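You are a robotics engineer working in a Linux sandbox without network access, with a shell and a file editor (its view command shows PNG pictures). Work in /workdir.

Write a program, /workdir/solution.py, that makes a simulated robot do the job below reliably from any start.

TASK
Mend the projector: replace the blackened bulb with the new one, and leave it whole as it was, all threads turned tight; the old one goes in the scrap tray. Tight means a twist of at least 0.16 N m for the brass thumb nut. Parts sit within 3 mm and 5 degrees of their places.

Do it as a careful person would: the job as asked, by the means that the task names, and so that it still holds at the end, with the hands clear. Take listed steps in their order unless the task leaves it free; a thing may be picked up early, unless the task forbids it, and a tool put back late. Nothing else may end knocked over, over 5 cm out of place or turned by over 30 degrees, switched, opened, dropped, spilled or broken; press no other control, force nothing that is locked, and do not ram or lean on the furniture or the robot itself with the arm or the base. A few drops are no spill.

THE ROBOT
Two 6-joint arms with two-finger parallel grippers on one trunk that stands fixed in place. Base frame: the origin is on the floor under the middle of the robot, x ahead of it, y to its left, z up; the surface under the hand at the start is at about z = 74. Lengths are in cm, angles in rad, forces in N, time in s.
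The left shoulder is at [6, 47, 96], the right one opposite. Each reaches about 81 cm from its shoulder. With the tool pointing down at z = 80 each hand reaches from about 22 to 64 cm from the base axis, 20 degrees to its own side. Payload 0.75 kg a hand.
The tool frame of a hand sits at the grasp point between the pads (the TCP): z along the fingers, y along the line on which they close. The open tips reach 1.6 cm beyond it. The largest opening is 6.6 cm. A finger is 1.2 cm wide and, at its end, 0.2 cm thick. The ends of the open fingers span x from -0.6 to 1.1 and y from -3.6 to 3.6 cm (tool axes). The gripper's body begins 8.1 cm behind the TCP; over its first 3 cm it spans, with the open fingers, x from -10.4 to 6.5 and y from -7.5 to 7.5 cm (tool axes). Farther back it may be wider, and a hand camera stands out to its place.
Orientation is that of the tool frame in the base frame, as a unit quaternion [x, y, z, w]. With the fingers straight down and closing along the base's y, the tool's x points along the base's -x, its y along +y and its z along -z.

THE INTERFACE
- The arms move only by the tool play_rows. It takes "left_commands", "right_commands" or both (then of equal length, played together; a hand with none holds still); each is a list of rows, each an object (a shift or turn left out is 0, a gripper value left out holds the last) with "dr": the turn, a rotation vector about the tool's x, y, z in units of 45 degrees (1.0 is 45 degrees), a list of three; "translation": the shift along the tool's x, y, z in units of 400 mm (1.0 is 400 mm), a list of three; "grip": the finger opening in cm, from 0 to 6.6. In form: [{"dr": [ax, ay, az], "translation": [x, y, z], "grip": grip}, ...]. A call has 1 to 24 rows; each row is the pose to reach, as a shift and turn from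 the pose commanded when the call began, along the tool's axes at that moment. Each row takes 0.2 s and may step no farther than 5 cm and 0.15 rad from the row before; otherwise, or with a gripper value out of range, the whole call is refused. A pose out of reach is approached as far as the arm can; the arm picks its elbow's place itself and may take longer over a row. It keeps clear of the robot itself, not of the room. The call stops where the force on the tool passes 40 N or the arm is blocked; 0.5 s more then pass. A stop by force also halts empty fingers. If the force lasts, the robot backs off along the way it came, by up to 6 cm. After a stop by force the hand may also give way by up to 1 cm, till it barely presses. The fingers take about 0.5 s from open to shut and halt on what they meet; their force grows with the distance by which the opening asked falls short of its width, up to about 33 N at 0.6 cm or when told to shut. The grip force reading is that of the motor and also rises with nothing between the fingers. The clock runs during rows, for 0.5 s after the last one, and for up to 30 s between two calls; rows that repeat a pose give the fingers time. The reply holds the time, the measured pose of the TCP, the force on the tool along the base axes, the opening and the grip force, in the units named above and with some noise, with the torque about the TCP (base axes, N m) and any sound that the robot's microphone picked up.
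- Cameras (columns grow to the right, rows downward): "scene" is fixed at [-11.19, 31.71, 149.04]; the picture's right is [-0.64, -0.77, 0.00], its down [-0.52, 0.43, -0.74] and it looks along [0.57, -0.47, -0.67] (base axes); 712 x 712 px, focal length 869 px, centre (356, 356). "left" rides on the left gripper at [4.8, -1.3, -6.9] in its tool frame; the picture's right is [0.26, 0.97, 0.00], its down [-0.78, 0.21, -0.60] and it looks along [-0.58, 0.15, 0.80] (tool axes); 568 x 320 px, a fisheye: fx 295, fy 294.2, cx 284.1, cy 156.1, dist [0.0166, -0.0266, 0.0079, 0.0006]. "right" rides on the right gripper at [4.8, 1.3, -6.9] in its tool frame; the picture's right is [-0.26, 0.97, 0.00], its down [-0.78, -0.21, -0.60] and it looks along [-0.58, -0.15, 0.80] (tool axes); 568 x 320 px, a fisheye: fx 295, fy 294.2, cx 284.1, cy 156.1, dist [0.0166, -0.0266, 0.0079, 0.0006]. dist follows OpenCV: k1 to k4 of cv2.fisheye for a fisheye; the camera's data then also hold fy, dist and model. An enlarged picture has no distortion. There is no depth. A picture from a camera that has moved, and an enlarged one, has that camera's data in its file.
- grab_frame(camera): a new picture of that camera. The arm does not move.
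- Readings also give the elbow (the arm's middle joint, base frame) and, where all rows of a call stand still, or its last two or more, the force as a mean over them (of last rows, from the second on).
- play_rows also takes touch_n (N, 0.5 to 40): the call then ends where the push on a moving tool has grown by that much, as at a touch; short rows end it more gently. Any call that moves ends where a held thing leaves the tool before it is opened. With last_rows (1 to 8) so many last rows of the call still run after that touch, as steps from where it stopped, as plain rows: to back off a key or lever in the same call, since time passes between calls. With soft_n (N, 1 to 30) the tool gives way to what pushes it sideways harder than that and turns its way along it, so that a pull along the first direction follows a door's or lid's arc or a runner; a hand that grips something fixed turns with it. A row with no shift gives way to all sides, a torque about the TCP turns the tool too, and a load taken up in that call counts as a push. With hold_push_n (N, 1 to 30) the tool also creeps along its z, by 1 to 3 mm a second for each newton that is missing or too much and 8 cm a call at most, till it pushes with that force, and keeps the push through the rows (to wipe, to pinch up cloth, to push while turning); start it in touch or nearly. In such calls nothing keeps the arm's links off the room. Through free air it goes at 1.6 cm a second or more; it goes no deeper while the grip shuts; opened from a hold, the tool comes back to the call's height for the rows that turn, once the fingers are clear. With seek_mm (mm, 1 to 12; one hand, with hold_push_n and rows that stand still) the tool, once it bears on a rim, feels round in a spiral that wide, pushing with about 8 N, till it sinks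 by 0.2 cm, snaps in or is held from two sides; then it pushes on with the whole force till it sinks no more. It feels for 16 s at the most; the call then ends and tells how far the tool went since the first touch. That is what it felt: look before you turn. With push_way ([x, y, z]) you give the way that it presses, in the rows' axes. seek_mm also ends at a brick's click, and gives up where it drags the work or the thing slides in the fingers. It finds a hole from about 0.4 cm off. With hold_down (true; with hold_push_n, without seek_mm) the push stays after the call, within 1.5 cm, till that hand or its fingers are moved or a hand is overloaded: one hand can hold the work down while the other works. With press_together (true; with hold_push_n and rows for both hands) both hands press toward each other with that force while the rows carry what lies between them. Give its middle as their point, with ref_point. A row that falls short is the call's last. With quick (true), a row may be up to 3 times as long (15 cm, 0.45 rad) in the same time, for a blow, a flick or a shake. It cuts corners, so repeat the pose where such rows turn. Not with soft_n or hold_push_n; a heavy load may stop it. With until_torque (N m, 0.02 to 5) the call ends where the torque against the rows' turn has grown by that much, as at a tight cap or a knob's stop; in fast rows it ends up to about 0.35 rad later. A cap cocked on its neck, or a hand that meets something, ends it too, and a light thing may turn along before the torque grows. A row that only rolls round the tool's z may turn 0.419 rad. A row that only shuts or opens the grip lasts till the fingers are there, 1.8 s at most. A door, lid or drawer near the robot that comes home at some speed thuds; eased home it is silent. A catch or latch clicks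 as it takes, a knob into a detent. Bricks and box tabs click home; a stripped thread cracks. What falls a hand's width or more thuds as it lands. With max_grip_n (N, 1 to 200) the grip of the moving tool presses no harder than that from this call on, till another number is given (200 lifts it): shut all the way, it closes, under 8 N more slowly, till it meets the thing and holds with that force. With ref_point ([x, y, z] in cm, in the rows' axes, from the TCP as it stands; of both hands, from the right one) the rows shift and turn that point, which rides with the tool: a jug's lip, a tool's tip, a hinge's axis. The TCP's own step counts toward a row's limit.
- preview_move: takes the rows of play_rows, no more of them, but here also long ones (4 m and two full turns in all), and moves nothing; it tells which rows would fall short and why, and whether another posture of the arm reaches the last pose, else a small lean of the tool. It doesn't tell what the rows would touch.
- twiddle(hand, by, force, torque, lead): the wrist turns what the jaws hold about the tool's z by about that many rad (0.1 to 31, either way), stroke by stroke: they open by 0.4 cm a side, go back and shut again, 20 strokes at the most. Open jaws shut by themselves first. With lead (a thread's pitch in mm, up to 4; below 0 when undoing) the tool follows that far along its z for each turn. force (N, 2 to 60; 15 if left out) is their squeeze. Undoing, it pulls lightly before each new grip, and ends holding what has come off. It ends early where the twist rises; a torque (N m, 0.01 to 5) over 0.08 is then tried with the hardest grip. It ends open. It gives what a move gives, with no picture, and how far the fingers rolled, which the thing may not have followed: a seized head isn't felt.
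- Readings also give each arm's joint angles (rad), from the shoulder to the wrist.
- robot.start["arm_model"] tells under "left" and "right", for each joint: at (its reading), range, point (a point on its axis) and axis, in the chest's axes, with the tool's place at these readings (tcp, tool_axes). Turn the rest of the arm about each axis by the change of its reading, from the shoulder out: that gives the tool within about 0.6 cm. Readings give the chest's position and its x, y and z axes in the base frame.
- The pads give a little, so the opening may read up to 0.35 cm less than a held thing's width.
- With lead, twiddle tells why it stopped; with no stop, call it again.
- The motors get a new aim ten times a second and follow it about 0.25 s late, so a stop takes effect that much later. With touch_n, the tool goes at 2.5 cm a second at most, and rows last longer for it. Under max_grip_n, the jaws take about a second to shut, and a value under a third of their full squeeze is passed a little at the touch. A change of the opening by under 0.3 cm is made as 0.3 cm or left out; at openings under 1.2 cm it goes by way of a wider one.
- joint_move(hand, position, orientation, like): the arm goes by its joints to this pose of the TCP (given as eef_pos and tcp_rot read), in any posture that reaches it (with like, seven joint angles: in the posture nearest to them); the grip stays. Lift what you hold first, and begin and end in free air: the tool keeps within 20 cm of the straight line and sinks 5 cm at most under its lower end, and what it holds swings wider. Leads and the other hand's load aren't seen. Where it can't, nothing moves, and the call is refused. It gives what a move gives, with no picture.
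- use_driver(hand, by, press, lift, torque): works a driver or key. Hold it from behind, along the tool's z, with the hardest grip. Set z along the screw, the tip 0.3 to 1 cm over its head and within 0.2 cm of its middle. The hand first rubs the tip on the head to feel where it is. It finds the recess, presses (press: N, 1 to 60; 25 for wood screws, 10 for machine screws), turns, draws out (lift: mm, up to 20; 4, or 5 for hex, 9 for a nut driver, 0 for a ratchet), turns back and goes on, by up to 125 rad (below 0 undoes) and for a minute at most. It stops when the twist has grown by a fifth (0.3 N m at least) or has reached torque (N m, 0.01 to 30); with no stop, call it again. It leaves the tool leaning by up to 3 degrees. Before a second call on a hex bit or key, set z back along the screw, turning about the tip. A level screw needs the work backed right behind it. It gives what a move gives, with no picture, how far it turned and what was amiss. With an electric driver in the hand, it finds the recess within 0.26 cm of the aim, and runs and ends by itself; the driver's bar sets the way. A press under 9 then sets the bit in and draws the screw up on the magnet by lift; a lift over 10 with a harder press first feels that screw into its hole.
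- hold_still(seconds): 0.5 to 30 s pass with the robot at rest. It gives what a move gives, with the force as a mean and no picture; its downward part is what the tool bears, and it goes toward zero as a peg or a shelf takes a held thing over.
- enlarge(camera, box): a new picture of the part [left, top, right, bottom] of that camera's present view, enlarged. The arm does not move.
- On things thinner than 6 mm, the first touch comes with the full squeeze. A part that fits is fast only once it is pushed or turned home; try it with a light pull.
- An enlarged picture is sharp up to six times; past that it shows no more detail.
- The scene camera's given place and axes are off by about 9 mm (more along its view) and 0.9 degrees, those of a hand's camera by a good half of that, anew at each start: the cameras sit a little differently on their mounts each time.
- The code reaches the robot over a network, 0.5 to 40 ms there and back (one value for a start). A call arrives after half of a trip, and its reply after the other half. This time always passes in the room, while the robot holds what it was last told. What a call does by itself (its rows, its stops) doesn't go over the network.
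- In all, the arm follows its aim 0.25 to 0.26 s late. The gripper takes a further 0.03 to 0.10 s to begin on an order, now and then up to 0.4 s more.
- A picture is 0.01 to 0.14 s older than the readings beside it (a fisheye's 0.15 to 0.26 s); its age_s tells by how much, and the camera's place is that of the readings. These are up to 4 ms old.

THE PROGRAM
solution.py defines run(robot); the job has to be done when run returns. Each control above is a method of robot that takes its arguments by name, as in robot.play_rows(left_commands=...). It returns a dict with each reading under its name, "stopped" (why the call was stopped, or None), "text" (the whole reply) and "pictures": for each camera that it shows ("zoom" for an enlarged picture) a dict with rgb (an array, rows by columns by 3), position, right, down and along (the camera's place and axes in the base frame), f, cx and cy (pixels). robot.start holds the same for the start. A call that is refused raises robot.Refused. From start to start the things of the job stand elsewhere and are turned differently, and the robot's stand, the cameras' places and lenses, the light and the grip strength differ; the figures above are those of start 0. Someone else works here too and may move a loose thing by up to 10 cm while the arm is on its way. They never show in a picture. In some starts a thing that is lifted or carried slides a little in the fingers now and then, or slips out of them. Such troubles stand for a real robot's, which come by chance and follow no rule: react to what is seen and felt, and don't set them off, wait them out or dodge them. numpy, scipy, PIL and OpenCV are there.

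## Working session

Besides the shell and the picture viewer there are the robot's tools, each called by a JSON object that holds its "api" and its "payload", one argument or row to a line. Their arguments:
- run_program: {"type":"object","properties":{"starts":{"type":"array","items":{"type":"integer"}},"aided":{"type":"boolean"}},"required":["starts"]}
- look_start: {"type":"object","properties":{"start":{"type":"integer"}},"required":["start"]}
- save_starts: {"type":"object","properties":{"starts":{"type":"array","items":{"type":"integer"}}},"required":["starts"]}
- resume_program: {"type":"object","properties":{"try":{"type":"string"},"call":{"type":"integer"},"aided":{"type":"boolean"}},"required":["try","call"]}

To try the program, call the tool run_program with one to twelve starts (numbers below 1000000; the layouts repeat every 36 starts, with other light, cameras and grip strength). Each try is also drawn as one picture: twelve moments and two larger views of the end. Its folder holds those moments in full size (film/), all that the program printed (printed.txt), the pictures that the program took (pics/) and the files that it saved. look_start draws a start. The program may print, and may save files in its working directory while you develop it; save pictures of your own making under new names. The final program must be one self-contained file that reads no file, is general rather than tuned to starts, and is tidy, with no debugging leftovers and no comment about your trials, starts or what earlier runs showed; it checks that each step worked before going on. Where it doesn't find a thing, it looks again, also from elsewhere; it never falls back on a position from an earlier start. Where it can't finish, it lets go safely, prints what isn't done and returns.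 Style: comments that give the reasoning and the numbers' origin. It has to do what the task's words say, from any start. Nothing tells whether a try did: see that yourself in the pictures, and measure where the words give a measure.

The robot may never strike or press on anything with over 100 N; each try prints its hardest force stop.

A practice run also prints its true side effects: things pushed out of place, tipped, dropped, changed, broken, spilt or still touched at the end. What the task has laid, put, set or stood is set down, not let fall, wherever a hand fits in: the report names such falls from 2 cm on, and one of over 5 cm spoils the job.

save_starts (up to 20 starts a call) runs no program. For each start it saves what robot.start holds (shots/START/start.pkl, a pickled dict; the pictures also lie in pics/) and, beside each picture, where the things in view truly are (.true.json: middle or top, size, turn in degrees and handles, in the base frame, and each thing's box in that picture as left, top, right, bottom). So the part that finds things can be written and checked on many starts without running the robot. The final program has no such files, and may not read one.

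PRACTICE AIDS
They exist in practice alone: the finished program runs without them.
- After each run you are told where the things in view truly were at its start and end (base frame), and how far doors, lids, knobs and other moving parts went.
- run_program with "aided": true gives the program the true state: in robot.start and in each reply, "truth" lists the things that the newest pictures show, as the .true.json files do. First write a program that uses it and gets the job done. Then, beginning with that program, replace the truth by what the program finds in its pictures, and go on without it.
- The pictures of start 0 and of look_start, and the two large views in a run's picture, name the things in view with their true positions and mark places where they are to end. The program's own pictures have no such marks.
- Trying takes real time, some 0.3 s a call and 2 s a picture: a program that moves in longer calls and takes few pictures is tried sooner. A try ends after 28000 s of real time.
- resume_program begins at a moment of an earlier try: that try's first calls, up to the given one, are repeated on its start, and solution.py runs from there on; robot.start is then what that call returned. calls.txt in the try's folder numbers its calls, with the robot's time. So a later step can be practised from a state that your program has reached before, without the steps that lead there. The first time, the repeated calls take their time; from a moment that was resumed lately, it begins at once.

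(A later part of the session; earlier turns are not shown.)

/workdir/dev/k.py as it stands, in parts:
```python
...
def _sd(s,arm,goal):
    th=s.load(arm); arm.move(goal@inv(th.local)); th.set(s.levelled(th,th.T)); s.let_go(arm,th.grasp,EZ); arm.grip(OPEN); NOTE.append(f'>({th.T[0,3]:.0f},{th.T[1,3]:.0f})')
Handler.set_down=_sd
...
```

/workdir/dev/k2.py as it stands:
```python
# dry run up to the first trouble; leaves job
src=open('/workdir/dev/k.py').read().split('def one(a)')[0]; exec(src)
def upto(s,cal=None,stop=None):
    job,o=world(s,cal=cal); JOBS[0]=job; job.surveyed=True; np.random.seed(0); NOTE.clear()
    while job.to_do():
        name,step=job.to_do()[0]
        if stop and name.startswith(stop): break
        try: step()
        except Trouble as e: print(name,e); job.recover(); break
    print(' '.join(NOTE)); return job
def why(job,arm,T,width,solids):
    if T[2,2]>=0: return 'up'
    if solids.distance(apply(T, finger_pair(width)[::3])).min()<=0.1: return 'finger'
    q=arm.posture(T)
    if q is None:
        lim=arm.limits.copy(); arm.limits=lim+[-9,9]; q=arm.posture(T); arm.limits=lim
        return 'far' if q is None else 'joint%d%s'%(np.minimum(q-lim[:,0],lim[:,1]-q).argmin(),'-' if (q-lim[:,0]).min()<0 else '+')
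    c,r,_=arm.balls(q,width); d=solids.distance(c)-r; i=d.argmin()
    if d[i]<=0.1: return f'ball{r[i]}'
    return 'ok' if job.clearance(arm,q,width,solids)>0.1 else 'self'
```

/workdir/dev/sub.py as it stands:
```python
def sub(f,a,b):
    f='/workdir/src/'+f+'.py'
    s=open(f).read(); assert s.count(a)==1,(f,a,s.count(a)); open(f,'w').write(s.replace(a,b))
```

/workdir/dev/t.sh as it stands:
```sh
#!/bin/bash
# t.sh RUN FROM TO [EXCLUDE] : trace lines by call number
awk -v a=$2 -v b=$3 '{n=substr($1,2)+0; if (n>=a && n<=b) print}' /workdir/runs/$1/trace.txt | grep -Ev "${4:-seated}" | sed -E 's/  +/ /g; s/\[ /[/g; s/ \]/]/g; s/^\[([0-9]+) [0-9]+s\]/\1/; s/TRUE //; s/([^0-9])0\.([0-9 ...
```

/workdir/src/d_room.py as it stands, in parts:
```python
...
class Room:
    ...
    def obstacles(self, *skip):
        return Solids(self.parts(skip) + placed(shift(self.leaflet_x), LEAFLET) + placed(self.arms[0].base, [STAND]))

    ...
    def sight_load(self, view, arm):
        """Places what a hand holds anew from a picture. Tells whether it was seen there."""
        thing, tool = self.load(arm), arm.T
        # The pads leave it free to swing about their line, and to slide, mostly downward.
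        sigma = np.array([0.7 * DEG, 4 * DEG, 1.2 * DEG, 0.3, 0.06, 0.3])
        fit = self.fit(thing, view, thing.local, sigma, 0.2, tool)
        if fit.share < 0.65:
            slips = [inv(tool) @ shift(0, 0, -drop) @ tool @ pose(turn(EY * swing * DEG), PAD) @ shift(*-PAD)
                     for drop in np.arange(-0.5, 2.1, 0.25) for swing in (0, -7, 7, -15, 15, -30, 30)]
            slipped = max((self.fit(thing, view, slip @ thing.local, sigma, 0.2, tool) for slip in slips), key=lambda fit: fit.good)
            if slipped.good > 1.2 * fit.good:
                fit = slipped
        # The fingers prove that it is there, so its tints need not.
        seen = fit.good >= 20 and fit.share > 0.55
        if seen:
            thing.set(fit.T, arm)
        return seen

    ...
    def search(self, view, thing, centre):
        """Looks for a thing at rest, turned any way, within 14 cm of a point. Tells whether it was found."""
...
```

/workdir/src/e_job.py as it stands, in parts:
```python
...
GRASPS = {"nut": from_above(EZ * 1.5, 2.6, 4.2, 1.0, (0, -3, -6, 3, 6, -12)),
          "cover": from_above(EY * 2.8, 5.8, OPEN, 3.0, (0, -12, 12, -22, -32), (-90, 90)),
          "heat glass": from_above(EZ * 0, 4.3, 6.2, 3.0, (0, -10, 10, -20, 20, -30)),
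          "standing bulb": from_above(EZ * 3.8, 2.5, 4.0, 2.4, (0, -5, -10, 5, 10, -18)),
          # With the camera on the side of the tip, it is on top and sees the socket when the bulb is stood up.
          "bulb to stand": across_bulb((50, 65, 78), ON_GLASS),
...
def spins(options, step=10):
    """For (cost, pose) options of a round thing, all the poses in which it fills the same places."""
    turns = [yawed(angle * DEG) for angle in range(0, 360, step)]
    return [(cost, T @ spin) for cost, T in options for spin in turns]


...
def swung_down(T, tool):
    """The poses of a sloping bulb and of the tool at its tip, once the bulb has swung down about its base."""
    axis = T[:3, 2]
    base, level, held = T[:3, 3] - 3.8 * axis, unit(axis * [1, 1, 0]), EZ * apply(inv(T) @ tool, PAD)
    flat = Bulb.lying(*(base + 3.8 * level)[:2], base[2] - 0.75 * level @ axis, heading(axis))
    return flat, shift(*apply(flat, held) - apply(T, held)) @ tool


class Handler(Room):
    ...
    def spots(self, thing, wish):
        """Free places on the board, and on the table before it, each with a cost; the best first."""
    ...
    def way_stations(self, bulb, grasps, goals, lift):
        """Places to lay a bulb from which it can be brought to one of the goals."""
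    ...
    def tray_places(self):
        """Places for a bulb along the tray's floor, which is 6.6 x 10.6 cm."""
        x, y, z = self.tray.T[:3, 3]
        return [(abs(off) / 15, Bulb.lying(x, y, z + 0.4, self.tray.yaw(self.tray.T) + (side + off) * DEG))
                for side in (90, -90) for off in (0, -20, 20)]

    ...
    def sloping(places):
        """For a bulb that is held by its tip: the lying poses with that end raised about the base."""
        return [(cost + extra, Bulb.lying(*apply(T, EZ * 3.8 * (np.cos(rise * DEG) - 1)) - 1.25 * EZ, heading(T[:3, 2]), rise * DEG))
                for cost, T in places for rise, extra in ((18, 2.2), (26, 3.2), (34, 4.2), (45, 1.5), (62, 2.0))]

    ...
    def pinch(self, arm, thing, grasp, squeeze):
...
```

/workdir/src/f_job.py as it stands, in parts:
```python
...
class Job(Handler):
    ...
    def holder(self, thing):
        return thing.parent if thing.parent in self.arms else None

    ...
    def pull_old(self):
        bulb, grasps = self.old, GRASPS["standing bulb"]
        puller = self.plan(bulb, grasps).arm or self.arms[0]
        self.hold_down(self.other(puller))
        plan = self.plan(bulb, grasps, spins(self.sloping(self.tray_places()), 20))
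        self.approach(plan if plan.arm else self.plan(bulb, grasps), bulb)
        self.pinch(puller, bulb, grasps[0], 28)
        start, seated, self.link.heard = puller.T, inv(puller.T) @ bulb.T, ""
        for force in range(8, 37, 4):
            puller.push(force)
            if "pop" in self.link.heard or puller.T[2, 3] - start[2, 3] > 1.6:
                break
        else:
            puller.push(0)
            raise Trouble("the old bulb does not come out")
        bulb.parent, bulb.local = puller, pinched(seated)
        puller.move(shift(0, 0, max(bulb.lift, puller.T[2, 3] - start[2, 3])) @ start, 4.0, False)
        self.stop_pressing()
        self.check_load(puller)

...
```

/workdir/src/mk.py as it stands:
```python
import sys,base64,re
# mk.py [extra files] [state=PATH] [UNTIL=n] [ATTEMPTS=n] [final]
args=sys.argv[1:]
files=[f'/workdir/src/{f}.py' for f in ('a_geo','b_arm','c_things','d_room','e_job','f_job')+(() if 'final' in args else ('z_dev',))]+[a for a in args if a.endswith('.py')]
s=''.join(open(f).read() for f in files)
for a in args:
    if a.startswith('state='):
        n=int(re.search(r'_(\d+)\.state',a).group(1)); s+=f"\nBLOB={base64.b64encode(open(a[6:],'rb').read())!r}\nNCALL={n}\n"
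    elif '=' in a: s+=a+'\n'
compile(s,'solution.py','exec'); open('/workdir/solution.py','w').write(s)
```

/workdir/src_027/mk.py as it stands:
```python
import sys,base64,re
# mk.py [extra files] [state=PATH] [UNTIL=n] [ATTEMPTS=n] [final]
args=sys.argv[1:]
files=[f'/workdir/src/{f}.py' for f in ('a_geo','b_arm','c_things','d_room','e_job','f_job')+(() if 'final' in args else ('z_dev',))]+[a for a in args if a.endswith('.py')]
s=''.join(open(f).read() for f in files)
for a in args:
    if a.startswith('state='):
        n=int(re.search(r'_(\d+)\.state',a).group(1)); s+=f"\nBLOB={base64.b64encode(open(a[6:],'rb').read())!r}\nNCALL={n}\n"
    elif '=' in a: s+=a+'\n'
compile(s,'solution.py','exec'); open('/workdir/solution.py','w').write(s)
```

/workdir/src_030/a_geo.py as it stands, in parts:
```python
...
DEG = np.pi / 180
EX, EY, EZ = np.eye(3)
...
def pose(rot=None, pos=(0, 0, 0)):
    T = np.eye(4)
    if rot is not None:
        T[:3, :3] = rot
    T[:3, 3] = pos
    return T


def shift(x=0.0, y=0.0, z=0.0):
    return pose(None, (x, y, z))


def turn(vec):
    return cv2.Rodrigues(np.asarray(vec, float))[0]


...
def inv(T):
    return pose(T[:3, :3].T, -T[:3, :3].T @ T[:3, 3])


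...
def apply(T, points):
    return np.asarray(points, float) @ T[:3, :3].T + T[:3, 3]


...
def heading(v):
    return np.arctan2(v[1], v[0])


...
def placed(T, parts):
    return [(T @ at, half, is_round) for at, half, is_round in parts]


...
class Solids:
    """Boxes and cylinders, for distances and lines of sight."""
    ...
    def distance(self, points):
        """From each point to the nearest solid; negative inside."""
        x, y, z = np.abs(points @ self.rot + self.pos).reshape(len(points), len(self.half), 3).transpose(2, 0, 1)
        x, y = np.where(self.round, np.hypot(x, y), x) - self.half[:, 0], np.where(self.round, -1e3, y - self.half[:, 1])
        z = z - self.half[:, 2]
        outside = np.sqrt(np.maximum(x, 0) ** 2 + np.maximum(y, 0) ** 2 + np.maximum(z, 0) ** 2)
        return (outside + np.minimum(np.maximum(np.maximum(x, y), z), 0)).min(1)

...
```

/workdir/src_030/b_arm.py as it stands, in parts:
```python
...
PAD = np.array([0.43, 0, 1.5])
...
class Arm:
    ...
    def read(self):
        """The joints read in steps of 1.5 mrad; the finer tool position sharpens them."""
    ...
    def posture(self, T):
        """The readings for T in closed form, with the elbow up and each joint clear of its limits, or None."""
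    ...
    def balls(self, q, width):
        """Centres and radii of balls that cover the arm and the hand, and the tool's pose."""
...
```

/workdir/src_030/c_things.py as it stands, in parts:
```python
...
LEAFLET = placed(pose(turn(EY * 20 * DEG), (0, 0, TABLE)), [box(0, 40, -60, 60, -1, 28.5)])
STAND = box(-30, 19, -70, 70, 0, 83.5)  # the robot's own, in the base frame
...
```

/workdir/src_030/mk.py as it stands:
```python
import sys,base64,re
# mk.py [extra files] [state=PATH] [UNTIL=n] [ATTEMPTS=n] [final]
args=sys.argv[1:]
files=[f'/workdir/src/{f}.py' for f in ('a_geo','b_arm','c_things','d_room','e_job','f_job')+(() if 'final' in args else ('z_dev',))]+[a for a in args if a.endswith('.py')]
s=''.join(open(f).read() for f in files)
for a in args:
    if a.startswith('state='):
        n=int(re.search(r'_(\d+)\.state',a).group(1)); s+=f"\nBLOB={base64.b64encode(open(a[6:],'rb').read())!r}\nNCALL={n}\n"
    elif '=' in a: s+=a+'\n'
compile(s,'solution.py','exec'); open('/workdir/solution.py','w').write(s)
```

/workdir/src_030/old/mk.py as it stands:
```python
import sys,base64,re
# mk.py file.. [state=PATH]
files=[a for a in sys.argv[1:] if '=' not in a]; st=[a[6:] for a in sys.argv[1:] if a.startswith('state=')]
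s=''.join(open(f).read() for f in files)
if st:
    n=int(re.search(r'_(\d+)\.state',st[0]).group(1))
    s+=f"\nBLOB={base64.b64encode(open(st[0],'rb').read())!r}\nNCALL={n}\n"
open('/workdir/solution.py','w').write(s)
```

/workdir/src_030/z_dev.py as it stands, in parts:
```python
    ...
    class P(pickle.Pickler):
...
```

```bash
cd /workdir && cat > /tmp/e2.py <<'EOF'
exec(open('dev/sub.py').read())
sub('d_room','''            slips = [inv(tool) @ shift(0, 0, -drop) @ tool @ pose(turn(EY * swing * DEG), PAD) @ shift(*-PAD)
                     for drop in np.arange(-0.5, 2.1, 0.25) for swing in (0, -7, 7, -15, 15, -30, 30)]
            slipped = max((self.fit(thing, view, slip @ thing.local, sigma, 0.2, tool) for slip in slips), key=lambda fit: fit.good)
            if slipped.good > 1.2 * fit.good:
                fit = slipped
''','''            slips = [shift(*tool[2, :3] * [-drop, 0, -drop]) @ pose(turn(EY * swing * DEG), PAD) @ shift(*-PAD)
                     for drop in np.arange(-0.75, 2.1, 0.25) for swing in (0, -7, 7, -15, 15, -30, 30)]
            fits = [self.fit(thing, view, slip @ thing.local, sigma, 0.2, tool) for slip in slips]
            # Out of so many a wrong one may fit by chance, but not in its tints. A clear bulb has hardly any.
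            fits = [f for f in fits if f.good > 1.2 * fit.good and (f.share > 0.85 if thing is self.new else f.score > 0.45)]
            fit = max(fits, key=lambda f: f.good, default=fit)
''')
EOF
python3 /tmp/e2.py && python3 src/mk.py && sed -i 's/th=s.load(arm); arm.move(goal@inv(th.local)); th.set(s.levelled(th,th.T)); s.let_go/th=s.load(arm); tool=goal@inv(th.local); arm.move(tool)\n    if slopes(th,goal,15): NOTE.append(f"~{np.arcsin(goal[2,2])\/DEG:.0f}")\n    if slopes(th,goal,STEEP): goal,tool=swung_down(goal,tool); th.local=inv(tool)@goal; arm.move(tool)\n    th.set(s.levelled(th,th.T)); s.let_go/' dev/k.py && head -20 dev/v.py && (OMP_NUM_THREADS=1 timeout 570 python3 dev/k.py 1 > /tmp/k1_after.txt 2>&1; cat /tmp/k1_after.txt | sed -E 's/nut:.>\S+ cov:.>\S+ hea:.>\S+//; s/hea:L cov:L nut:L//' | cut -c1-200)
```

```text
import sys,pickle,json,glob,time,numpy as np,cv2
from PIL import Image
for _f in ('a_geo','b_arm','c_things','d_room','e_job','f_job'):
    try: exec(compile(open(f'/workdir/src/{_f}.py').read(),_f,'exec'))
    except FileNotFoundError: pass
np.set_printoptions(precision=2,suppress=True,linewidth=200)
def shots(run,only=None):
    L=pickle.load(open(f'/workdir/runs/{run}/log.pkl','rb'))
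    fs=[f for f in sorted(glob.glob(f'/workdir/runs/{run}/pics/*.png'),key=lambda f:int(f.split('/')[-1].split('_')[0])) if '/000_' not in f]
    cs=[(i+1,n,kw,d) for i,(n,kw,d) in enumerate(L) if d['pictures']]
    out={}
    for f,(i,n,kw,d) in zip(fs[-len(cs):],cs):
        k=int(f.split('/')[-1].split('_')[0])
        if only and k not in only: continue
        p=dict(list(d['pictures'].values())[0]); p['rgb']=np.array(Image.open(f).convert('RGB'))
        v=View(p); v.raw=p["rgb"]; v.cam=kw['camera']; v.call=i; v.est=d['est']; v.truth=d.get('truth'); v.kind=n; v.extra=d.get('extra')
        if v.cam!='scene':
            e=d['est'][v.cam]; v.T=e['T']@e['mount']
            if n=='grab_frame':
                a=Arm.__new__(Arm); a.lens=v; a.width=e['width']; a.mount=e['mount']; v.mask=a.finger_mask()
0/1 11s  old:L ~34>(1,-18) new:R new:L 
1/1 13s  old:L ~34>(1,-18) new:R new:L 
2/1 16s  old:L ~34>(2,-17) new:R>(-7,-9) new:R new:L 
3/1 22s  old:L ~62>(-0,-18) new:L>(-13,-6) new:L new:L 
4/1 17s  old:L ~45>(-13,0) old:R>(-0,-18) new:R new:L 
5/1 22s  old:L ~62>(-9,-14) new:R>(-13,0) new:L new:L 
6/1 16s  old:L ~45>(-14,-6) old:R>(-0,-18) new:R new:L hea:L cov:L nut:R
7/1 12s  old:L ~62>(-8,-15) new:R new:L 
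8/1 27s  old:L ~34>(-13,36) old:L>(-13,-6) old:R>(5,-18) new:R new:L 
9/1 12s  old:L ~34>(1,-18) new:R new:L 
10/1 21s  old:L ~45>(-8,-15) new:R>(-13,0) new:L new:L 
11/1 22s  old:L ~62>(-9,-14) new:R>(-13,-3) new:L new:L 
12/1 27s  old:L ~45>(-7,-16) new:R>(-14,-3) new:L new:L 
13/1 16s  old:L ~45>(-13,-15) old:R>(8,-15) new:R new:L 
14/1 16s  old:L ~62>(-14,-6) old:R>(-1,-18) new:R new:L 
15/1 19s  old:L ~45>(-0,-18) new:L>(-7,-6) new:R new:L 
16/1 12s  old:L ~45>(-0,-18) new:R new:L 
17/1 24s  old:L ~34>(1,-18) new:R>(-13,-3) new:L new:L 
18/1 28s  old:L ~45>(-14,-9) old:R>(2,-19) new:R>(-14,-9) new:L new:L 
19/1 19s  old:L ~26>(0,-18) new:L>(-14,-0) new:L new:L 
20/1 12s  old:L ~62>(3,-19) new:L new:L 
21/1 22s  old:L ~34>(1,-18) new:R>(-13,-6) new:R new:L 
22/1 12s  old:L ~62>(6,-15) new:L new:L 
23/1 12s  old:L ~62>(0,-18) new:R new:L 
24/1 23s  old:L ~45>(-5,-18) new:R>(-13,-6) new:L new:L 
25/1 17s  old:L ~26>(0,-18) new:R>(-13,-6) new:L new:L 
26/1 29s  old:L ~34>(-13,36) old:L>(-7,-9) old:R>(-0,-18) new:R>(-7,-6) new:R new:L 
27/1 17s  old:L ~62>(-13,-6) old:R>(2,-17) new:R new:L 
28/1 18s  old:L ~62>(1,-20) new:L>(-7,-9) new:R new:L 
29/1 13s  old:L ~45>(-0,-18) new:R new:L 
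30/1 11s  old:L ~26>(9,-14) new:L new:L 
31/1 18s  old:L ~34>(7,-17) new:R>(-13,-9) new:L new:L 
32/1 19s  old:L ~62>(-8,-15) new:L>(-13,-3) new:L new:L 
33/1 22s  old:L ~62>(-9,-14) new:R>(-13,0) new:L new:L 
34/1 32s  old:L ~45>(-13,-6) old:R>(4,-16) new:L>(-14,-3) new:L new:L 
35/1 18s  old:L ~45>(-0,-18) new:L>(-14,-6) new:L new:L 
```

```bash
cd /workdir && cat > /tmp/d1.py <<'EOF'
exec(open('/workdir/dev/k2.py').read())
from collections import Counter
for s in (8,26):
    job=upto(s,0,'lay'); b=job.old; arm=job.holder(b); print('base',arm.base[:3,3],'tray',job.tray.T[:3,3],'new',job.new.T[:3,3], 'local',apply(inv(b.local),PAD), b.local[:3,2])
    st=job.way_stations(b,GRASPS['lying bulb'],spins(job.tray_places()),4)
    print(len(st),[(round(float(c),1),T[:2,3].round().tolist(),round(heading(T[:3,2])/DEG)) for c,T in st][:40])
    sol=job.obstacles(b); C=Counter()
    for c,T in spins(job.sloping(st),20):
        tool=T@inv(b.local)
        if abs(tool[2,1])>0.2: continue
        r=round(np.arcsin(T[2,2])/DEG); w=why(job,arm,tool,4,sol)
        if w=='ok': w='lift '+why(job,arm,shift(0,0,2.5)@tool,2.5,sol)
        if w=='lift ok' and r>37: w='end '+why(job,arm,swung_down(T,tool)[1],4,sol)
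        C[r,w]+=1
    print(sorted(C.items()))
    C=Counter()
    for c,T in spins(job.sloping(job.spots(b,(-6,29))),30):
        tool=T@inv(b.local)
        if abs(tool[2,1])>0.2: continue
        r=round(np.arcsin(T[2,2])/DEG); w=why(job,arm,tool,4,sol)
        if w=='ok': w='lift '+why(job,arm,shift(0,0,2.5)@tool,2.5,sol)
        if w=='lift ok' and r>37: w='end '+why(job,arm,swung_down(T,tool)[1],4,sol)
        C[r,w]+=1
    print(sorted(C.items()))
EOF
OMP_NUM_THREADS=1 python3 /tmp/d1.py
```

```text
nut:L >(-6,36) cov:L >(5,36) hea:L >(-6,30) old:L
base [-36.37  -0.01  -0.19] tray [  5.2 -17.7  75. ] new [ -5.3  -11.2   76.25] local [-0.   0.   1.4] [-0.02 -0.   -1.  ]
22 [(4.9, [-12.0, -3.0], 90), (4.3, [-12.0, -3.0], -90), (3.8, [-12.0, -6.0], 90), (3.8, [-12.0, -6.0], -90), (5.1, [-12.0, 0.0], 90), (4.7, [-12.0, -0.0], -90), (3.9, [-12.0, -9.0], 90), (3.9, [-12.0, -9.0], -90), (5.1, [-12.0, 3.0], 90), (5.5, [-12.0, 3.0], -90), (4.1, [-12.0, -12.0], 90), (4.1, [-12.0, -12.0], -90), (6.1, [-12.0, 6.0], -90), (4.2, [-12.0, -15.0], 90), (4.2, [-12.0, -15.0], -90), (7.4, [-14.0, 0.0], 90), (6.7, [-14.0, 3.0], 90), (9.0, [-14.0, 3.0], -90), (4.5, [-12.0, -18.0], 90), (4.5, [-12.0, -18.0], -90), (4.3, [7.0, -6.0], 90), (3.7, [7.0, -6.0], -90)]
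[((18, 'far'), 1), ((18, 'finger'), 87), ((26, 'ball4.2'), 1), ((26, 'far'), 4), ((26, 'finger'), 83), ((34, 'ball1.8'), 1), ((34, 'ball2.2'), 1), ((34, 'ball4.2'), 2), ((34, 'far'), 4), ((34, 'finger'), 80), ((45, 'ball1.8'), 4), ((45, 'far'), 4), ((45, 'finger'), 80), ((62, 'ball0.0'), 33), ((62, 'ball1.8'), 4), ((62, 'far'), 22), ((62, 'finger'), 29)]
[((18, 'ball1.8'), 1), ((18, 'far'), 1), ((18, 'finger'), 159), ((18, 'joint5-'), 1), ((26, 'ball1.8'), 1), ((26, 'ball2.2'), 1), ((26, 'far'), 2), ((26, 'finger'), 158), ((34, 'ball4.2'), 2), ((34, 'far'), 2), ((34, 'finger'), 156), ((34, 'lift ok'), 2), ((45, 'ball1.8'), 2), ((45, 'end ball0.0'), 1), ((45, 'end finger'), 1), ((45, 'far'), 2), ((45, 'finger'), 156), ((62, 'ball0.0'), 50), ((62, 'ball1.8'), 9), ((62, 'ball2.2'), 1), ((62, 'end ball0.0'), 1), ((62, 'end finger'), 1), ((62, 'far'), 22), ((62, 'finger'), 78)]
nut:L >(-6,36) cov:L >(5,36) hea:L >(-6,30) old:L
base [-36.37  -0.01  -0.19] tray [  0.  -17.9  75. ] new [ 5.1  -4.8  76.25] local [-0.   0.   1.4] [-0.02 -0.   -1.  ]
24 [(4.9, [-12.0, -3.0], 90), (4.2, [-12.0, -3.0], -90), (3.8, [-12.0, -6.0], 90), (3.8, [-12.0, -6.0], -90), (5.1, [-12.0, 0.0], 90), (4.7, [-12.0, -0.0], -90), (3.9, [-12.0, -9.0], 90), (3.9, [-12.0, -9.0], -90), (2.7, [-7.0, -6.0], -90), (5.2, [-12.0, 3.0], 90), (5.5, [-12.0, 3.0], -90), (4.1, [-12.0, -12.0], 90), (4.1, [-12.0, -12.0], -90), (3.2, [-7.0, -9.0], 90), (6.1, [-12.0, 6.0], -90), (3.3, [-6.0, -9.0], 90), (4.2, [-12.0, -15.0], 90), (4.2, [-12.0, -15.0], -90), (7.1, [-14.0, 0.0], 90), (3.3, [-7.0, -9.0], -90), (6.5, [-14.0, 3.0], 90), (9.1, [-14.0, 3.0], -90), (4.5, [-12.0, -18.0], 90), (4.5, [-12.0, -18.0], -90)]
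[((18, 'far'), 4), ((18, 'finger'), 91), ((18, 'joint5-'), 1), ((26, 'ball4.2'), 1), ((26, 'far'), 8), ((26, 'finger'), 87), ((34, 'ball1.8'), 6), ((34, 'far'), 8), ((34, 'finger'), 82), ((45, 'ball1.8'), 8), ((45, 'far'), 8), ((45, 'finger'), 80), ((62, 'ball0.0'), 33), ((62, 'end ball0.0'), 2), ((62, 'end ball1.8'), 6), ((62, 'far'), 26), ((62, 'finger'), 29)]
[((18, 'ball1.8'), 1), ((18, 'far'), 3), ((18, 'finger'), 161), ((18, 'joint5-'), 1), ((26, 'ball1.8'), 1), ((26, 'ball2.2'), 1), ((26, 'ball4.2'), 2), ((26, 'far'), 4), ((26, 'finger'), 158), ((34, 'ball1.8'), 4), ((34, 'far'), 4), ((34, 'finger'), 156), ((34, 'lift ok'), 2), ((45, 'ball1.8'), 4), ((45, 'end ball0.0'), 1), ((45, 'end finger'), 1), ((45, 'far'), 4), ((45, 'finger'), 156), ((62, 'ball0.0'), 50), ((62, 'ball1.8'), 7), ((62, 'ball2.2'), 1), ((62, 'end ball0.0'), 1), ((62, 'end ball1.8'), 4), ((62, 'end finger'), 1), ((62, 'far'), 24), ((62, 'finger'), 78)]
```

```bash
cd /workdir && cat > /tmp/e3.py <<'EOF'
exec(open('dev/sub.py').read())
sub('f_job','''        self.pinch(puller, bulb, grasps[0], 28)''','''        # A narrower opening will do to let go of it.
        self.pinch(puller, bulb, grasps[0]._replace(opening=3.2), 28)''')
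EOF
python3 /tmp/e3.py && OMP_NUM_THREADS=1 timeout 570 python3 dev/k.py 1,2,3 8 26 | sed -E 's/nut:.>\S+ cov:.>\S+ hea:.>\S+//; s/hea:L cov:L nut:L//' | cut -c1-200
```

```text
8/1 29s  old:L ~34>(-13,36) old:L>(-13,-6) old:R>(5,-18) new:R new:L 
26/1 31s  old:L ~34>(-13,36) old:L>(-7,-9) old:R>(-0,-18) new:R>(-7,-6) new:R new:L 
8/2 35s  old:L ~34>(-13,36) old:L>(-13,-6) old:R>(5,-18) new:R>(-7,-9) new:R new:L 
26/2 32s  old:L ~34>(-13,36) old:L>(-7,-9) old:R>(-0,-18) new:R>(-7,-6) new:R new:L 
8/3 29s  old:L ~34>(-13,36) old:L>(-13,-6) old:R>(5,-18) new:R new:L 
26/3 29s  old:L ~34>(-13,36) old:L>(-7,-9) old:R>(-0,-18) new:R>(-7,-6) new:R new:L 
```

```bash
cd /workdir && cat > /tmp/d1.py <<'EOF'
exec(open('/workdir/dev/k2.py').read())
from collections import Counter
def which(job,arm,T,w,b):
    parts=job.parts([b]); names=['table','board','block']+[t.name for t in job.things if t is not b for _ in t.parts]+['leaflet','stand']
    parts=parts+placed(shift(job.leaflet_x), LEAFLET) + placed(job.arms[0].base, [STAND])
    q=arm.posture(T)
    if q is None: return None
    c,r,_=arm.balls(q,w); d=[(Solids([p]).distance(c)-r) for p in parts]; i=np.argmin([x.min() for x in d]); return round(float(d[i].min()),1),names[i],float(r[d[i].argmin()])
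for s in (8,26):
    job=upto(s,0,'lay'); b=job.old; arm=job.holder(b); out=[]
    for c,T in spins(job.sloping(job.spots(b,(-6,29))),30):
        tool=T@inv(b.local); r=round(np.arcsin(T[2,2])/DEG)
        if abs(tool[2,1])>0.2 or r<37: continue
        flat,end=swung_down(T,tool)
        ws=[which(job,arm,X,3.2,b) for X in (tool,shift(0,0,2.5)@tool,end)]
        if None not in ws: out.append((min(ws),r,flat[:2,3].round(1).tolist(),round(heading(T[:3,2])/DEG),round(float(tool[2,0]),1)))
    for o in sorted(out,reverse=True)[:10]: print(o)
EOF
OMP_NUM_THREADS=1 python3 /tmp/d1.py
```

```text
nut:L >(-6,36) cov:L >(5,36) hea:L >(-6,30) old:L
((0.2, 'board', 0.0), 62, [-12.2, 36.3], 45, -0.5)
((0.1, 'nut', 0.0), 45, [-12.2, 36.3], 45, -0.7)
((0.1, 'board', 0.0), 62, [-12.2, 36.3], 45, 0.5)
((0.1, 'board', 0.0), 45, [-12.2, 36.3], 45, 0.7)
((-0.4, 'projector', 0.0), 62, [7.3, -5.6], 90, 0.5)
((-0.4, 'projector', 0.0), 62, [7.3, -5.6], 90, -0.5)
((-0.9, 'projector', 0.0), 45, [7.3, -5.6], 90, 0.7)
((-1.1, 'projector', 2.2), 45, [7.3, -5.6], 90, -0.7)
((-1.6, 'stand', 1.8), 62, [-12.5, 35.6], -90, -0.5)
((-1.6, 'stand', 1.8), 62, [-12.5, 32.6], -90, -0.5)
nut:L >(-6,36) cov:L >(5,36) hea:L >(-6,30) old:L
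((0.2, 'board', 0.0), 62, [-12.2, 36.3], 45, 0.5)
((0.2, 'board', 0.0), 62, [-12.2, 36.3], 45, -0.5)
((0.1, 'nut', 0.0), 45, [-12.2, 36.3], 45, -0.7)
((0.1, 'board', 0.0), 45, [-12.2, 36.3], 45, 0.7)
((-0.1, 'projector', 1.8), 62, [-7.3, -8.6], 90, -0.5)
((-0.2, 'projector', 1.8), 62, [-7.3, -8.6], 90, 0.5)
((-0.5, 'projector', 1.8), 45, [-7.3, -8.6], 90, 0.7)
((-0.6, 'projector', 0.0), 45, [-7.3, -8.6], 90, -0.7)
((-1.3, 'projector', 1.8), 62, [-6.0, -8.6], 90, -0.5)
((-1.5, 'projector', 1.8), 62, [-6.0, -8.6], 90, 0.5)
```

```bash
cd /workdir && ls runs/030_start122/*.state | tr '\n' ' '; cat src/mk.py; python3 src/mk.py state=$(ls runs/030_start122/s7_*.state) UNTIL=8
```

```text
runs/030_start122/s0_0.state runs/030_start122/s10_464.state runs/030_start122/s11_518.state runs/030_start122/s12_572.state runs/030_start122/s13_632.state runs/030_start122/s14_777.state runs/030_start122/s1_41.state runs/030_start122/s2_50.state runs/030_start122/s3_188.state runs/030_start122/s4_204.state runs/030_start122/s5_238.state runs/030_start122/s6_273.state runs/030_start122/s7_308.state runs/030_start122/s8_370.state runs/030_start122/s9_440.state import sys,base64,re
# mk.py [extra files] [state=PATH] [UNTIL=n] [ATTEMPTS=n] [final]
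args=sys.argv[1:]
files=[f'/workdir/src/{f}.py' for f in ('a_geo','b_arm','c_things','d_room','e_job','f_job')+(() if 'final' in args else ('z_dev',))]+[a for a in args if a.endswith('.py')]
s=''.join(open(f).read() for f in files)
for a in args:
    if a.startswith('state='):
        n=int(re.search(r'_(\d+)\.state',a).group(1)); s+=f"\nBLOB={base64.b64encode(open(a[6:],'rb').read())!r}\nNCALL={n}\n"
    elif '=' in a: s+=a+'\n'
compile(s,'solution.py','exec'); open('/workdir/solution.py','w').write(s)
```

{"api": "resume_program", "payload": {
  "try": "030_start122",
  "call": 308,
  "aided": true
}}

```text
start 122: the program ran to its end; ended at 746 s after 57 calls; force stops 0; side effects: none; picture: runs/031_start122/film.png
truly, at the start (base frame, cm): louvred cover middle [46.7, 7.9, 84.3], turned -90.0 degrees; new bulb middle [39.8, -4.8, 76.3], turned -57.0 degrees; brass thumb nut middle [46.7, 5.1, 89.9], turned -90.0 degrees; scrap tray top [45.4, -12.7, 75.4], turned 91.0 degrees; scrap tray middle [45.4, -12.7, 76.1], turned 91.0 degrees; projector middle [46.7, 14.9, 82.6], turned -90.0 degrees; short lap board middle [46.7, 13.5, 75.4], turned -90.0 degrees
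truly, at the end (base frame, cm): green heat glass middle [41.0, 34.9, 79.3], turned -60.0 degrees; louvred cover middle [51.8, 38.1, 79.9], turned -90.0 degrees; new bulb middle [39.9, -4.8, 76.3], turned -57.0 degrees; brass thumb nut middle [46.4, 39.5, 75.7], turned 119.0 degrees; blackened bulb middle [45.4, -12.6, 76.6], turned 90.0 degrees; scrap tray top [45.4, -12.7, 75.4], turned 91.0 degrees; scrap tray middle [45.4, -12.7, 76.1], turned 91.0 degrees; short lap board middle [46.8, 13.5, 75.4], turned -90.0 degrees; projector middle [46.5, 14.8, 82.6], turned -92.0 degrees; projector leaflet middle [71.9, 11.5, 87.3], turned -89.0 degrees
stopped early
```

```bash
cd /workdir && W=150 bash dev/t.sh 031_start122 300 400 'seated|NO' | head -40; cat dev/w.py; python3 dev/w.py 031_start122 left black 1 24
```

```text
308 ===== 7 lay the old bulb in the tray
310 travel right [-20.36 -53.51 105.72] q [-.08 -.48 2.03 -0. 1.64 -.12] err [-.06 .03 -.17] .1s
312 travel left [-13.38 -6.07 82.96] q [1.2 .72 1.35 -.53 .96 1.34] err [.01 0. -.16] .6s
324 advance left [-16.12 -6.07 74.28] short 2.15 F [-2.3 4.5 8.] err [.11 -.05 2.15]
328 match old bulb OK 38 45 .68 [-14.3 -6.2 75.2] y81 t90 err [-.05 -.08 .03]
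328 plan old bulb 2.7 2.9s ('right', 'lean 75', array([.19, -0. , .25]))
330 travel left [-19.63 42.44 105.73] q [-.08 -.5 2.03 .09 1.59 -.11] err [-.27 -.29 .39] .1s
332 travel right [-15.61 -6.1 80.56] q [1.16 .76 1.3 -.33 1.09 1.42] err [.07 .01 -.1] .1s
334 match old bulb OK 50 55 .45 [-14.3 -6.2 75.2] y81 t90 err [-.15 -.02 .09]
337 match old bulb OK 56 61 .46 [-14.3 -6.2 75.2] y81 t90 err [.03 .02 -.05]
343 advance right [-14.49 -6.15 76.51] short .11 F [-1.3 -1.5 1.4] err [.05 .09 .13]
344 pinch old bulb 2.37 pad in thing [.11 -.15 .17]
347 travel right [-1.47 -17.73 82.06] q [.78 .68 1.43 -.25 .92 .87] err [-.2 -.03 -.92] .1s
348 match tray OK 20 21 .94 [-1.3 -17.8 76.1] y90 t0 err [-.24 .01 -.11]
357 advance right [-1.69 -17.8 75.48] short 2.44 F [-.4 -1.1 7.6] err [.24 .13 2.44]
361 match old bulb OK 52 54 .87 [-1.3 -17.7 76.6] y90 t90 err [-.15 .04 -.02]
362 travel right [-5.56 -21.25 92.] q [.72 .46 1.37 -.02 1.35 -.03] err [.01 .15 .31] .1s
363 match tray OK 59 60 .88 [-1.3 -17.8 76.1] y91 t0 err [-.34 .01 -.06]
363 match tray OK 60 60 .88 [-1.3 -17.8 76.1] y91 t0 err [-.33 .01 -.08]
363 match tray OK 58 60 .88 [-1.3 -17.8 76.1] y91 t0 err [-.33 .01 -.06]
363 search tray True [-1.54 -17.79 75.] 1.0s [-1.63 -17.79 74.92] rot [-.02 -.06 90.68]
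364 travel right [-5.47 -21.13 93.65] q [.71 .45 1.34 -.02 1.39 -.03] err [-.01 -.06 -.02] .1s
365 match old bulb OK 70 71 .92 [-1.3 -17.7 76.6] y90 t90 err [-.16 -.01 -.03]
365 match old bulb OK 71 71 .92 [-1.3 -17.7 76.6] y90 t90 err [-.16 -.01 -.04]
365 match old bulb OK 38 69 .50 [-1.3 -17.7 76.6] y90 t90 err [.01 -.06 .05]
365 match old bulb OK 32 37 .93 [-1.3 -17.7 76.6] y90 t90 err [-5.45 7.36 -.34]
365 match old bulb OK 40 69 .44 [-1.3 -17.7 76.6] y90 t90 err [-1.66 -.03 .03]
365 match old bulb OK 69 71 .92 [-1.3 -17.7 76.6] y90 t90 err [-.15 -.01 -.05]
365 search old bulb True [-1.45 -17.66 76.65] 2.5s [-1.46 -17.71 76.56] rot [127.17 .17 -127.24]
# w.py RUN SIDE THING A B : pad, width, force and truth of a thing per call
exec(open('/workdir/dev/v.py').read())
import re
run,side,name,a,b=sys.argv[1:6]; s=int(re.search(r'start(\d+)',run).group(1)); o=np.array(truths(s%36)['brass thumb nut']['centre'])*[1,1,0]
L=pickle.load(open(f'runs/{run}/log.pkl','rb'))
for i in range(int(a),int(b)+1):
    n,kw,d=L[i-1]; e=d['est'][side]; T=e['T']
    tr=[f"{np.round(np.array(t['centre'])-o,1)} y{t['yaw']:.0f} t{t['tilt']}" for t in d.get('truth') or [] if name in t['name'] and 'centre' in t]
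    rows=kw.get(side+'_commands',[])
    print(i,n[:4],len(rows),kw.get('max_grip_n',''),f"{d.get('time_s',0):.1f}",apply(T,PAD),'w',e['width'],d.get(side+'_finger_force',''),d.get(side+'_contact_force',''),*tr,*[l for l in d['text'].splitlines() if l.startswith('heard')])
1 play 0  639.6 [-0.23  3.92 88.94] w 2.37 26.1 [-5.2, 5.1, 0.0]
2 play 0  642.9 [-0.23  3.92 88.94] w 2.37 26.5 [-5.4, 4.7, -1.6]
3 play 21  648.4 [-4.09 -0.55 98.44] w 2.37 26.2 [0.7, -1.7, 2.0]
4 play 20  652.9 [-12.99  -6.01  81.29] w 2.37 26.2 [0.8, -1.3, 0.1]
5 play 2 8.0 653.8 [-13.04  -5.91  81.11] w 2.43 8.6 [0.6, -2.5, 2.1]
6 play 9  656.2 [-13.12  -5.9   79.21] w 2.43 8.1 [-1.1, 2.1, 5.3]
7 play 10  658.7 [-15.45  -5.84  77.  ] w 2.41 7.8 [-0.1, -0.4, 3.1]
8 play 3  659.9 [-15.42  -5.89  76.96] w 2.41 7.6 [-0.8, -0.3, 2.5]
9 play 6  661.6 [-15.39  -6.22  76.87] w 2.41 7.9 [-1.3, 3.2, 3.3]
10 play 7  663.6 [-15.52  -5.84  76.44] w 2.41 8.0 [0.3, -1.6, 3.0]
11 play 6  665.3 [-15.53  -6.    76.35] w 2.41 7.7 [-1.3, 4.9, 4.1]
12 play 7  667.3 [-15.49  -6.11  76.08] w 2.41 7.5 [-3.0, 6.7, 2.7]
13 play 7  669.2 [-15.58  -6.1   75.69] w 2.41 7.6 [-2.1, 4.4, 4.4]
14 play 7  671.2 [-15.6   -6.14  75.42] w 2.41 7.7 [-3.2, 4.5, 4.3]
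15 play 7  673.1 [-15.58  -6.17  75.18] w 2.41 7.8 [-2.4, 4.9, 4.7]
16 play 7  675.1 [-15.63  -6.08  74.92] w 2.41 7.5 [-2.3, 4.5, 8.0]
17 play 2  676.2 [-15.66  -5.93  74.59] w 4.0 0.2 [-0.9, 3.3, 4.7]
18 play 11  679.0 [-15.59  -5.91  79.55] w 4.0 0.1 [0.6, -0.4, -3.1]
19 play 2  680.1 [-15.64  -6.13  79.82] w 6.6 0.0 [2.0, -6.3, -2.6]
20 grab 0  0.0 [-15.64  -6.13  79.82] w 6.6   [-14.3  -6.2  75.2] y81 t90
21 play 14  686.8 [-5.29 22.82 96.28] w 6.6 0.1 [4.9, -3.9, 0.1] [-14.3  -6.2  75.2] y81 t90
22 play 14  690.1 [-20.28  42.14 104.62] w 6.6 0.0 [3.1, -0.1, 1.3] [-14.3  -6.2  75.2] y81 t90
23 play 0  693.5 [-20.29  42.14 104.62] w 6.6 0.1 [3.7, -0.6, 1.3] [-14.3  -6.2  75.2] y81 t90
24 play 0  696.9 [-20.29  42.14 104.62] w 6.6 0.0 [3.1, 1.0, 0.7] [-14.3  -6.2  75.2] y81 t90
```

```bash
cd /workdir && for r in runs/0*/; do n=$(grep -c . $r/trace.txt 2>/dev/null); grep -H -B0 "TROUBLE.*slipped out" $r/trace.txt 2>/dev/null | while read l; do c=$(echo "$l" | sed -E 's/.*\[([0-9]+) .*/\1/'); st=$(awk -v c=$c '{n=substr($1,2)+0; if (n<=c && $3=="=====") s=$0} END{print s}' $r/trace.txt | cut -d' ' -f4-); nx=$(awk -v c=$c '{n=substr($1,2)+0; if (n>c && $3=="=====" && !d) {print $0; d=1}}' $r/trace.txt | cut -d' ' -f4-); echo "$r $c | $st | $(echo $l | sed 's/.*TROUBLE//') | next: $nx | $(tail -1 $r/printed.txt | cut -c1-30)"; done; done; ls -d runs/0[23]*/ | wc -l
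```

```text
58
```

```bash
cd /workdir && python3 - <<'EOF'
import glob,re
for r in sorted(glob.glob('runs/0*/')):
    try: L=open(r+'trace.txt').read().splitlines(); P=open(r+'printed.txt').read().splitlines()
    except Exception: continue
    st=''
    for i,l in enumerate(L):
        if '=====' in l: st=l.split('=====')[1]
        if 'TROUBLE' in l and re.search('slip|left the|leaves|lost|no longer',l):
            nx=[m.split('=====')[1] for m in L[i:] if '=====' in m][:1]
            print(r[5:-1],l.split()[0],st,'|',l.split('TROUBLE')[1][:50],'| next',nx,'|',P[-1][:30] if P else '')
EOF
```

```text
016_start20 [245  5 set the heat glass aside |  the left arm was stopped in row 14 (left hand): t | next [] | trouble set the heat glass asi
017_start18 [188  2 unscrew the nut |  the left arm was stopped in row 15 (left hand): t | next [' 3 set the nut aside'] | trouble press the new bulb hom
017_start4 [161  2 unscrew the nut |  the left arm was stopped in row 19 (left hand): t | next [] | trouble unscrew the nut the fi
018_start0 [115  2 unscrew the nut |  the left arm was stopped in row 7 (left hand): th | next [' 3 set the nut aside'] | trouble press the new bulb hom
018_start0 [140  2 unscrew the nut |  the left arm was stopped in row 4 (left hand): th | next [' 3 set the nut aside'] | trouble press the new bulb hom
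018_start2 [116  2 unscrew the nut |  the left arm was stopped in row 5 (left hand): th | next [' 3 set the nut aside'] | trouble set the cover aside th
018_start20 [121  2 unscrew the nut |  the left arm was stopped in row 5 (left hand): th | next [' 3 set the nut aside'] | trouble press the new bulb hom
018_start3 [141  2 unscrew the nut |  the left arm was stopped in row 7 (left hand): th | next [' 3 set the nut aside'] | trouble press the new bulb hom
018_start4 [118  2 unscrew the nut |  the left arm was stopped in row 6 (left hand): th | next [] | trouble unscrew the nut the ri
018_start7 [115  2 unscrew the nut |  the left arm was stopped in row 7 (left hand): th | next [' 3 set the nut aside'] | trouble set the nut aside the 
018_start7 [147  2 unscrew the nut |  the left arm was stopped in row 4 (left hand): th | next [' 3 set the nut aside'] | trouble set the nut aside the 
020_start40 [147  2 unscrew the nut |  stopped in row 10 (left hand): the held thing lef | next [' 2 unscrew the nut'] | gave up at unscrew the nut
020_start40 [172  2 unscrew the nut |  stopped in row 13 (left hand): the held thing lef | next [] | gave up at unscrew the nut
020_start45 [376  10 put the heat glass back |  stopped in row 8 (left hand): the held thing left | next [' 10 put the heat glass back'] | done
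020_start45 [461  11 put the cover back |  stopped in row 8 (left hand): the held thing left | next [' 11 put the cover back'] | done
020_start47 [171  4 set the cover aside |  stopped in row 9 (left hand): the held thing left | next [' 4 set the cover aside'] | done
021_start40 [322  8 stand the new bulb in the socket |  stopped in row 5 (right hand): the held thing lef | next [' 1 find the new bulb'] | The projector is mended.
021_start40 [626  12 put the nut on the stud |  stopped in row 6 (left hand): the held thing left | next [' 13 turn the nut tight'] | The projector is mended.
021_start44 [113  2 unscrew the nut |  stopped in row 7 (left hand): the held thing left | next [' 2 unscrew the nut'] | Not done: find the old bulb; l
021_start48 [108  2 unscrew the nut |  stopped in row 12 (left hand): the held thing lef | next [' 2 unscrew the nut'] | The projector is mended.
021_start48 [154  2 unscrew the nut |  stopped in row 14 (left hand): the held thing lef | next [' 2 unscrew the nut'] | The projector is mended.
021_start48 [783  13 turn the nut tight |  stopped in row 15 (left hand): the held thing lef | next [' 13 turn the nut tight'] | The projector is mended.
021_start49 [530  13 turn the nut tight |  stopped in row 10 (left hand): the held thing lef | next [' 13 turn the nut tight'] | The projector is mended.
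021_start54 [656  13 turn the nut tight |  stopped in row 1 (left hand): the held thing left | next [' 13 turn the nut tight'] | Not done: turn the nut tight.
021_start54 [745  13 turn the nut tight |  stopped in row 12 (left hand): the held thing lef | next [' 13 turn the nut tight'] | Not done: turn the nut tight.
021_start54 [767  13 turn the nut tight |  stopped in row 5 (left hand): the held thing left | next [' 13 turn the nut tight'] | Not done: turn the nut tight.
021_start54 [800  13 turn the nut tight |  stopped in row 6 (left hand): the held thing left | next [' 14 empty the left hand'] | Not done: turn the nut tight.
021_start55 [86  2 unscrew the nut |  stopped in row 7 (left hand): the held thing left | next [' 2 unscrew the nut'] | The projector is mended.
021_start55 [604  13 turn the nut tight |  stopped in row 14 (left hand): the held thing lef | next [' 13 turn the nut tight'] | The projector is mended.
021_start71 [388  10 put the heat glass back |  stopped in row 5 (left hand): the held thing left | next [' 1 find the heat glass'] | The projector is mended.
022_start76 [206  4 set the cover aside |  stopped in row 18 (left hand): the held thing lef | next [' 4 set the cover aside'] | The projector is mended.
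022_start76 [773  12 put the nut on the stud |  stopped in row 8 (left hand): the held thing left | next [' 1 find the nut'] | The projector is mended.
022_start76 [923  3 set the nut aside |  stopped in row 19 (left hand): the held thing lef | next [' 1 find the nut'] | The projector is mended.
022_start82 [304  2 unscrew the nut |  stopped in row 9 (left hand): the held thing left | next [' 2 unscrew the nut'] | The projector is mended.
030_start112 [229  5 set the heat glass aside |  stopped in row 9 (left hand): the held thing left | next [' 5 set the heat glass aside'] | The projector is mended.
030_start112 [380  8 stand the new bulb in the socket |  stopped in row 7 (right hand): the held thing lef | next [' 1 find the new bulb'] | The projector is mended.
030_start120 [164  2 unscrew the nut |  stopped in row 8 (left hand): the held thing left | next [' 2 unscrew the nut'] | Not done: put the nut on the s
030_start127 [575  12 put the nut on the stud |  stopped in row 7 (left hand): the held thing left | next [' 1 find the nut'] | The projector is mended.
```

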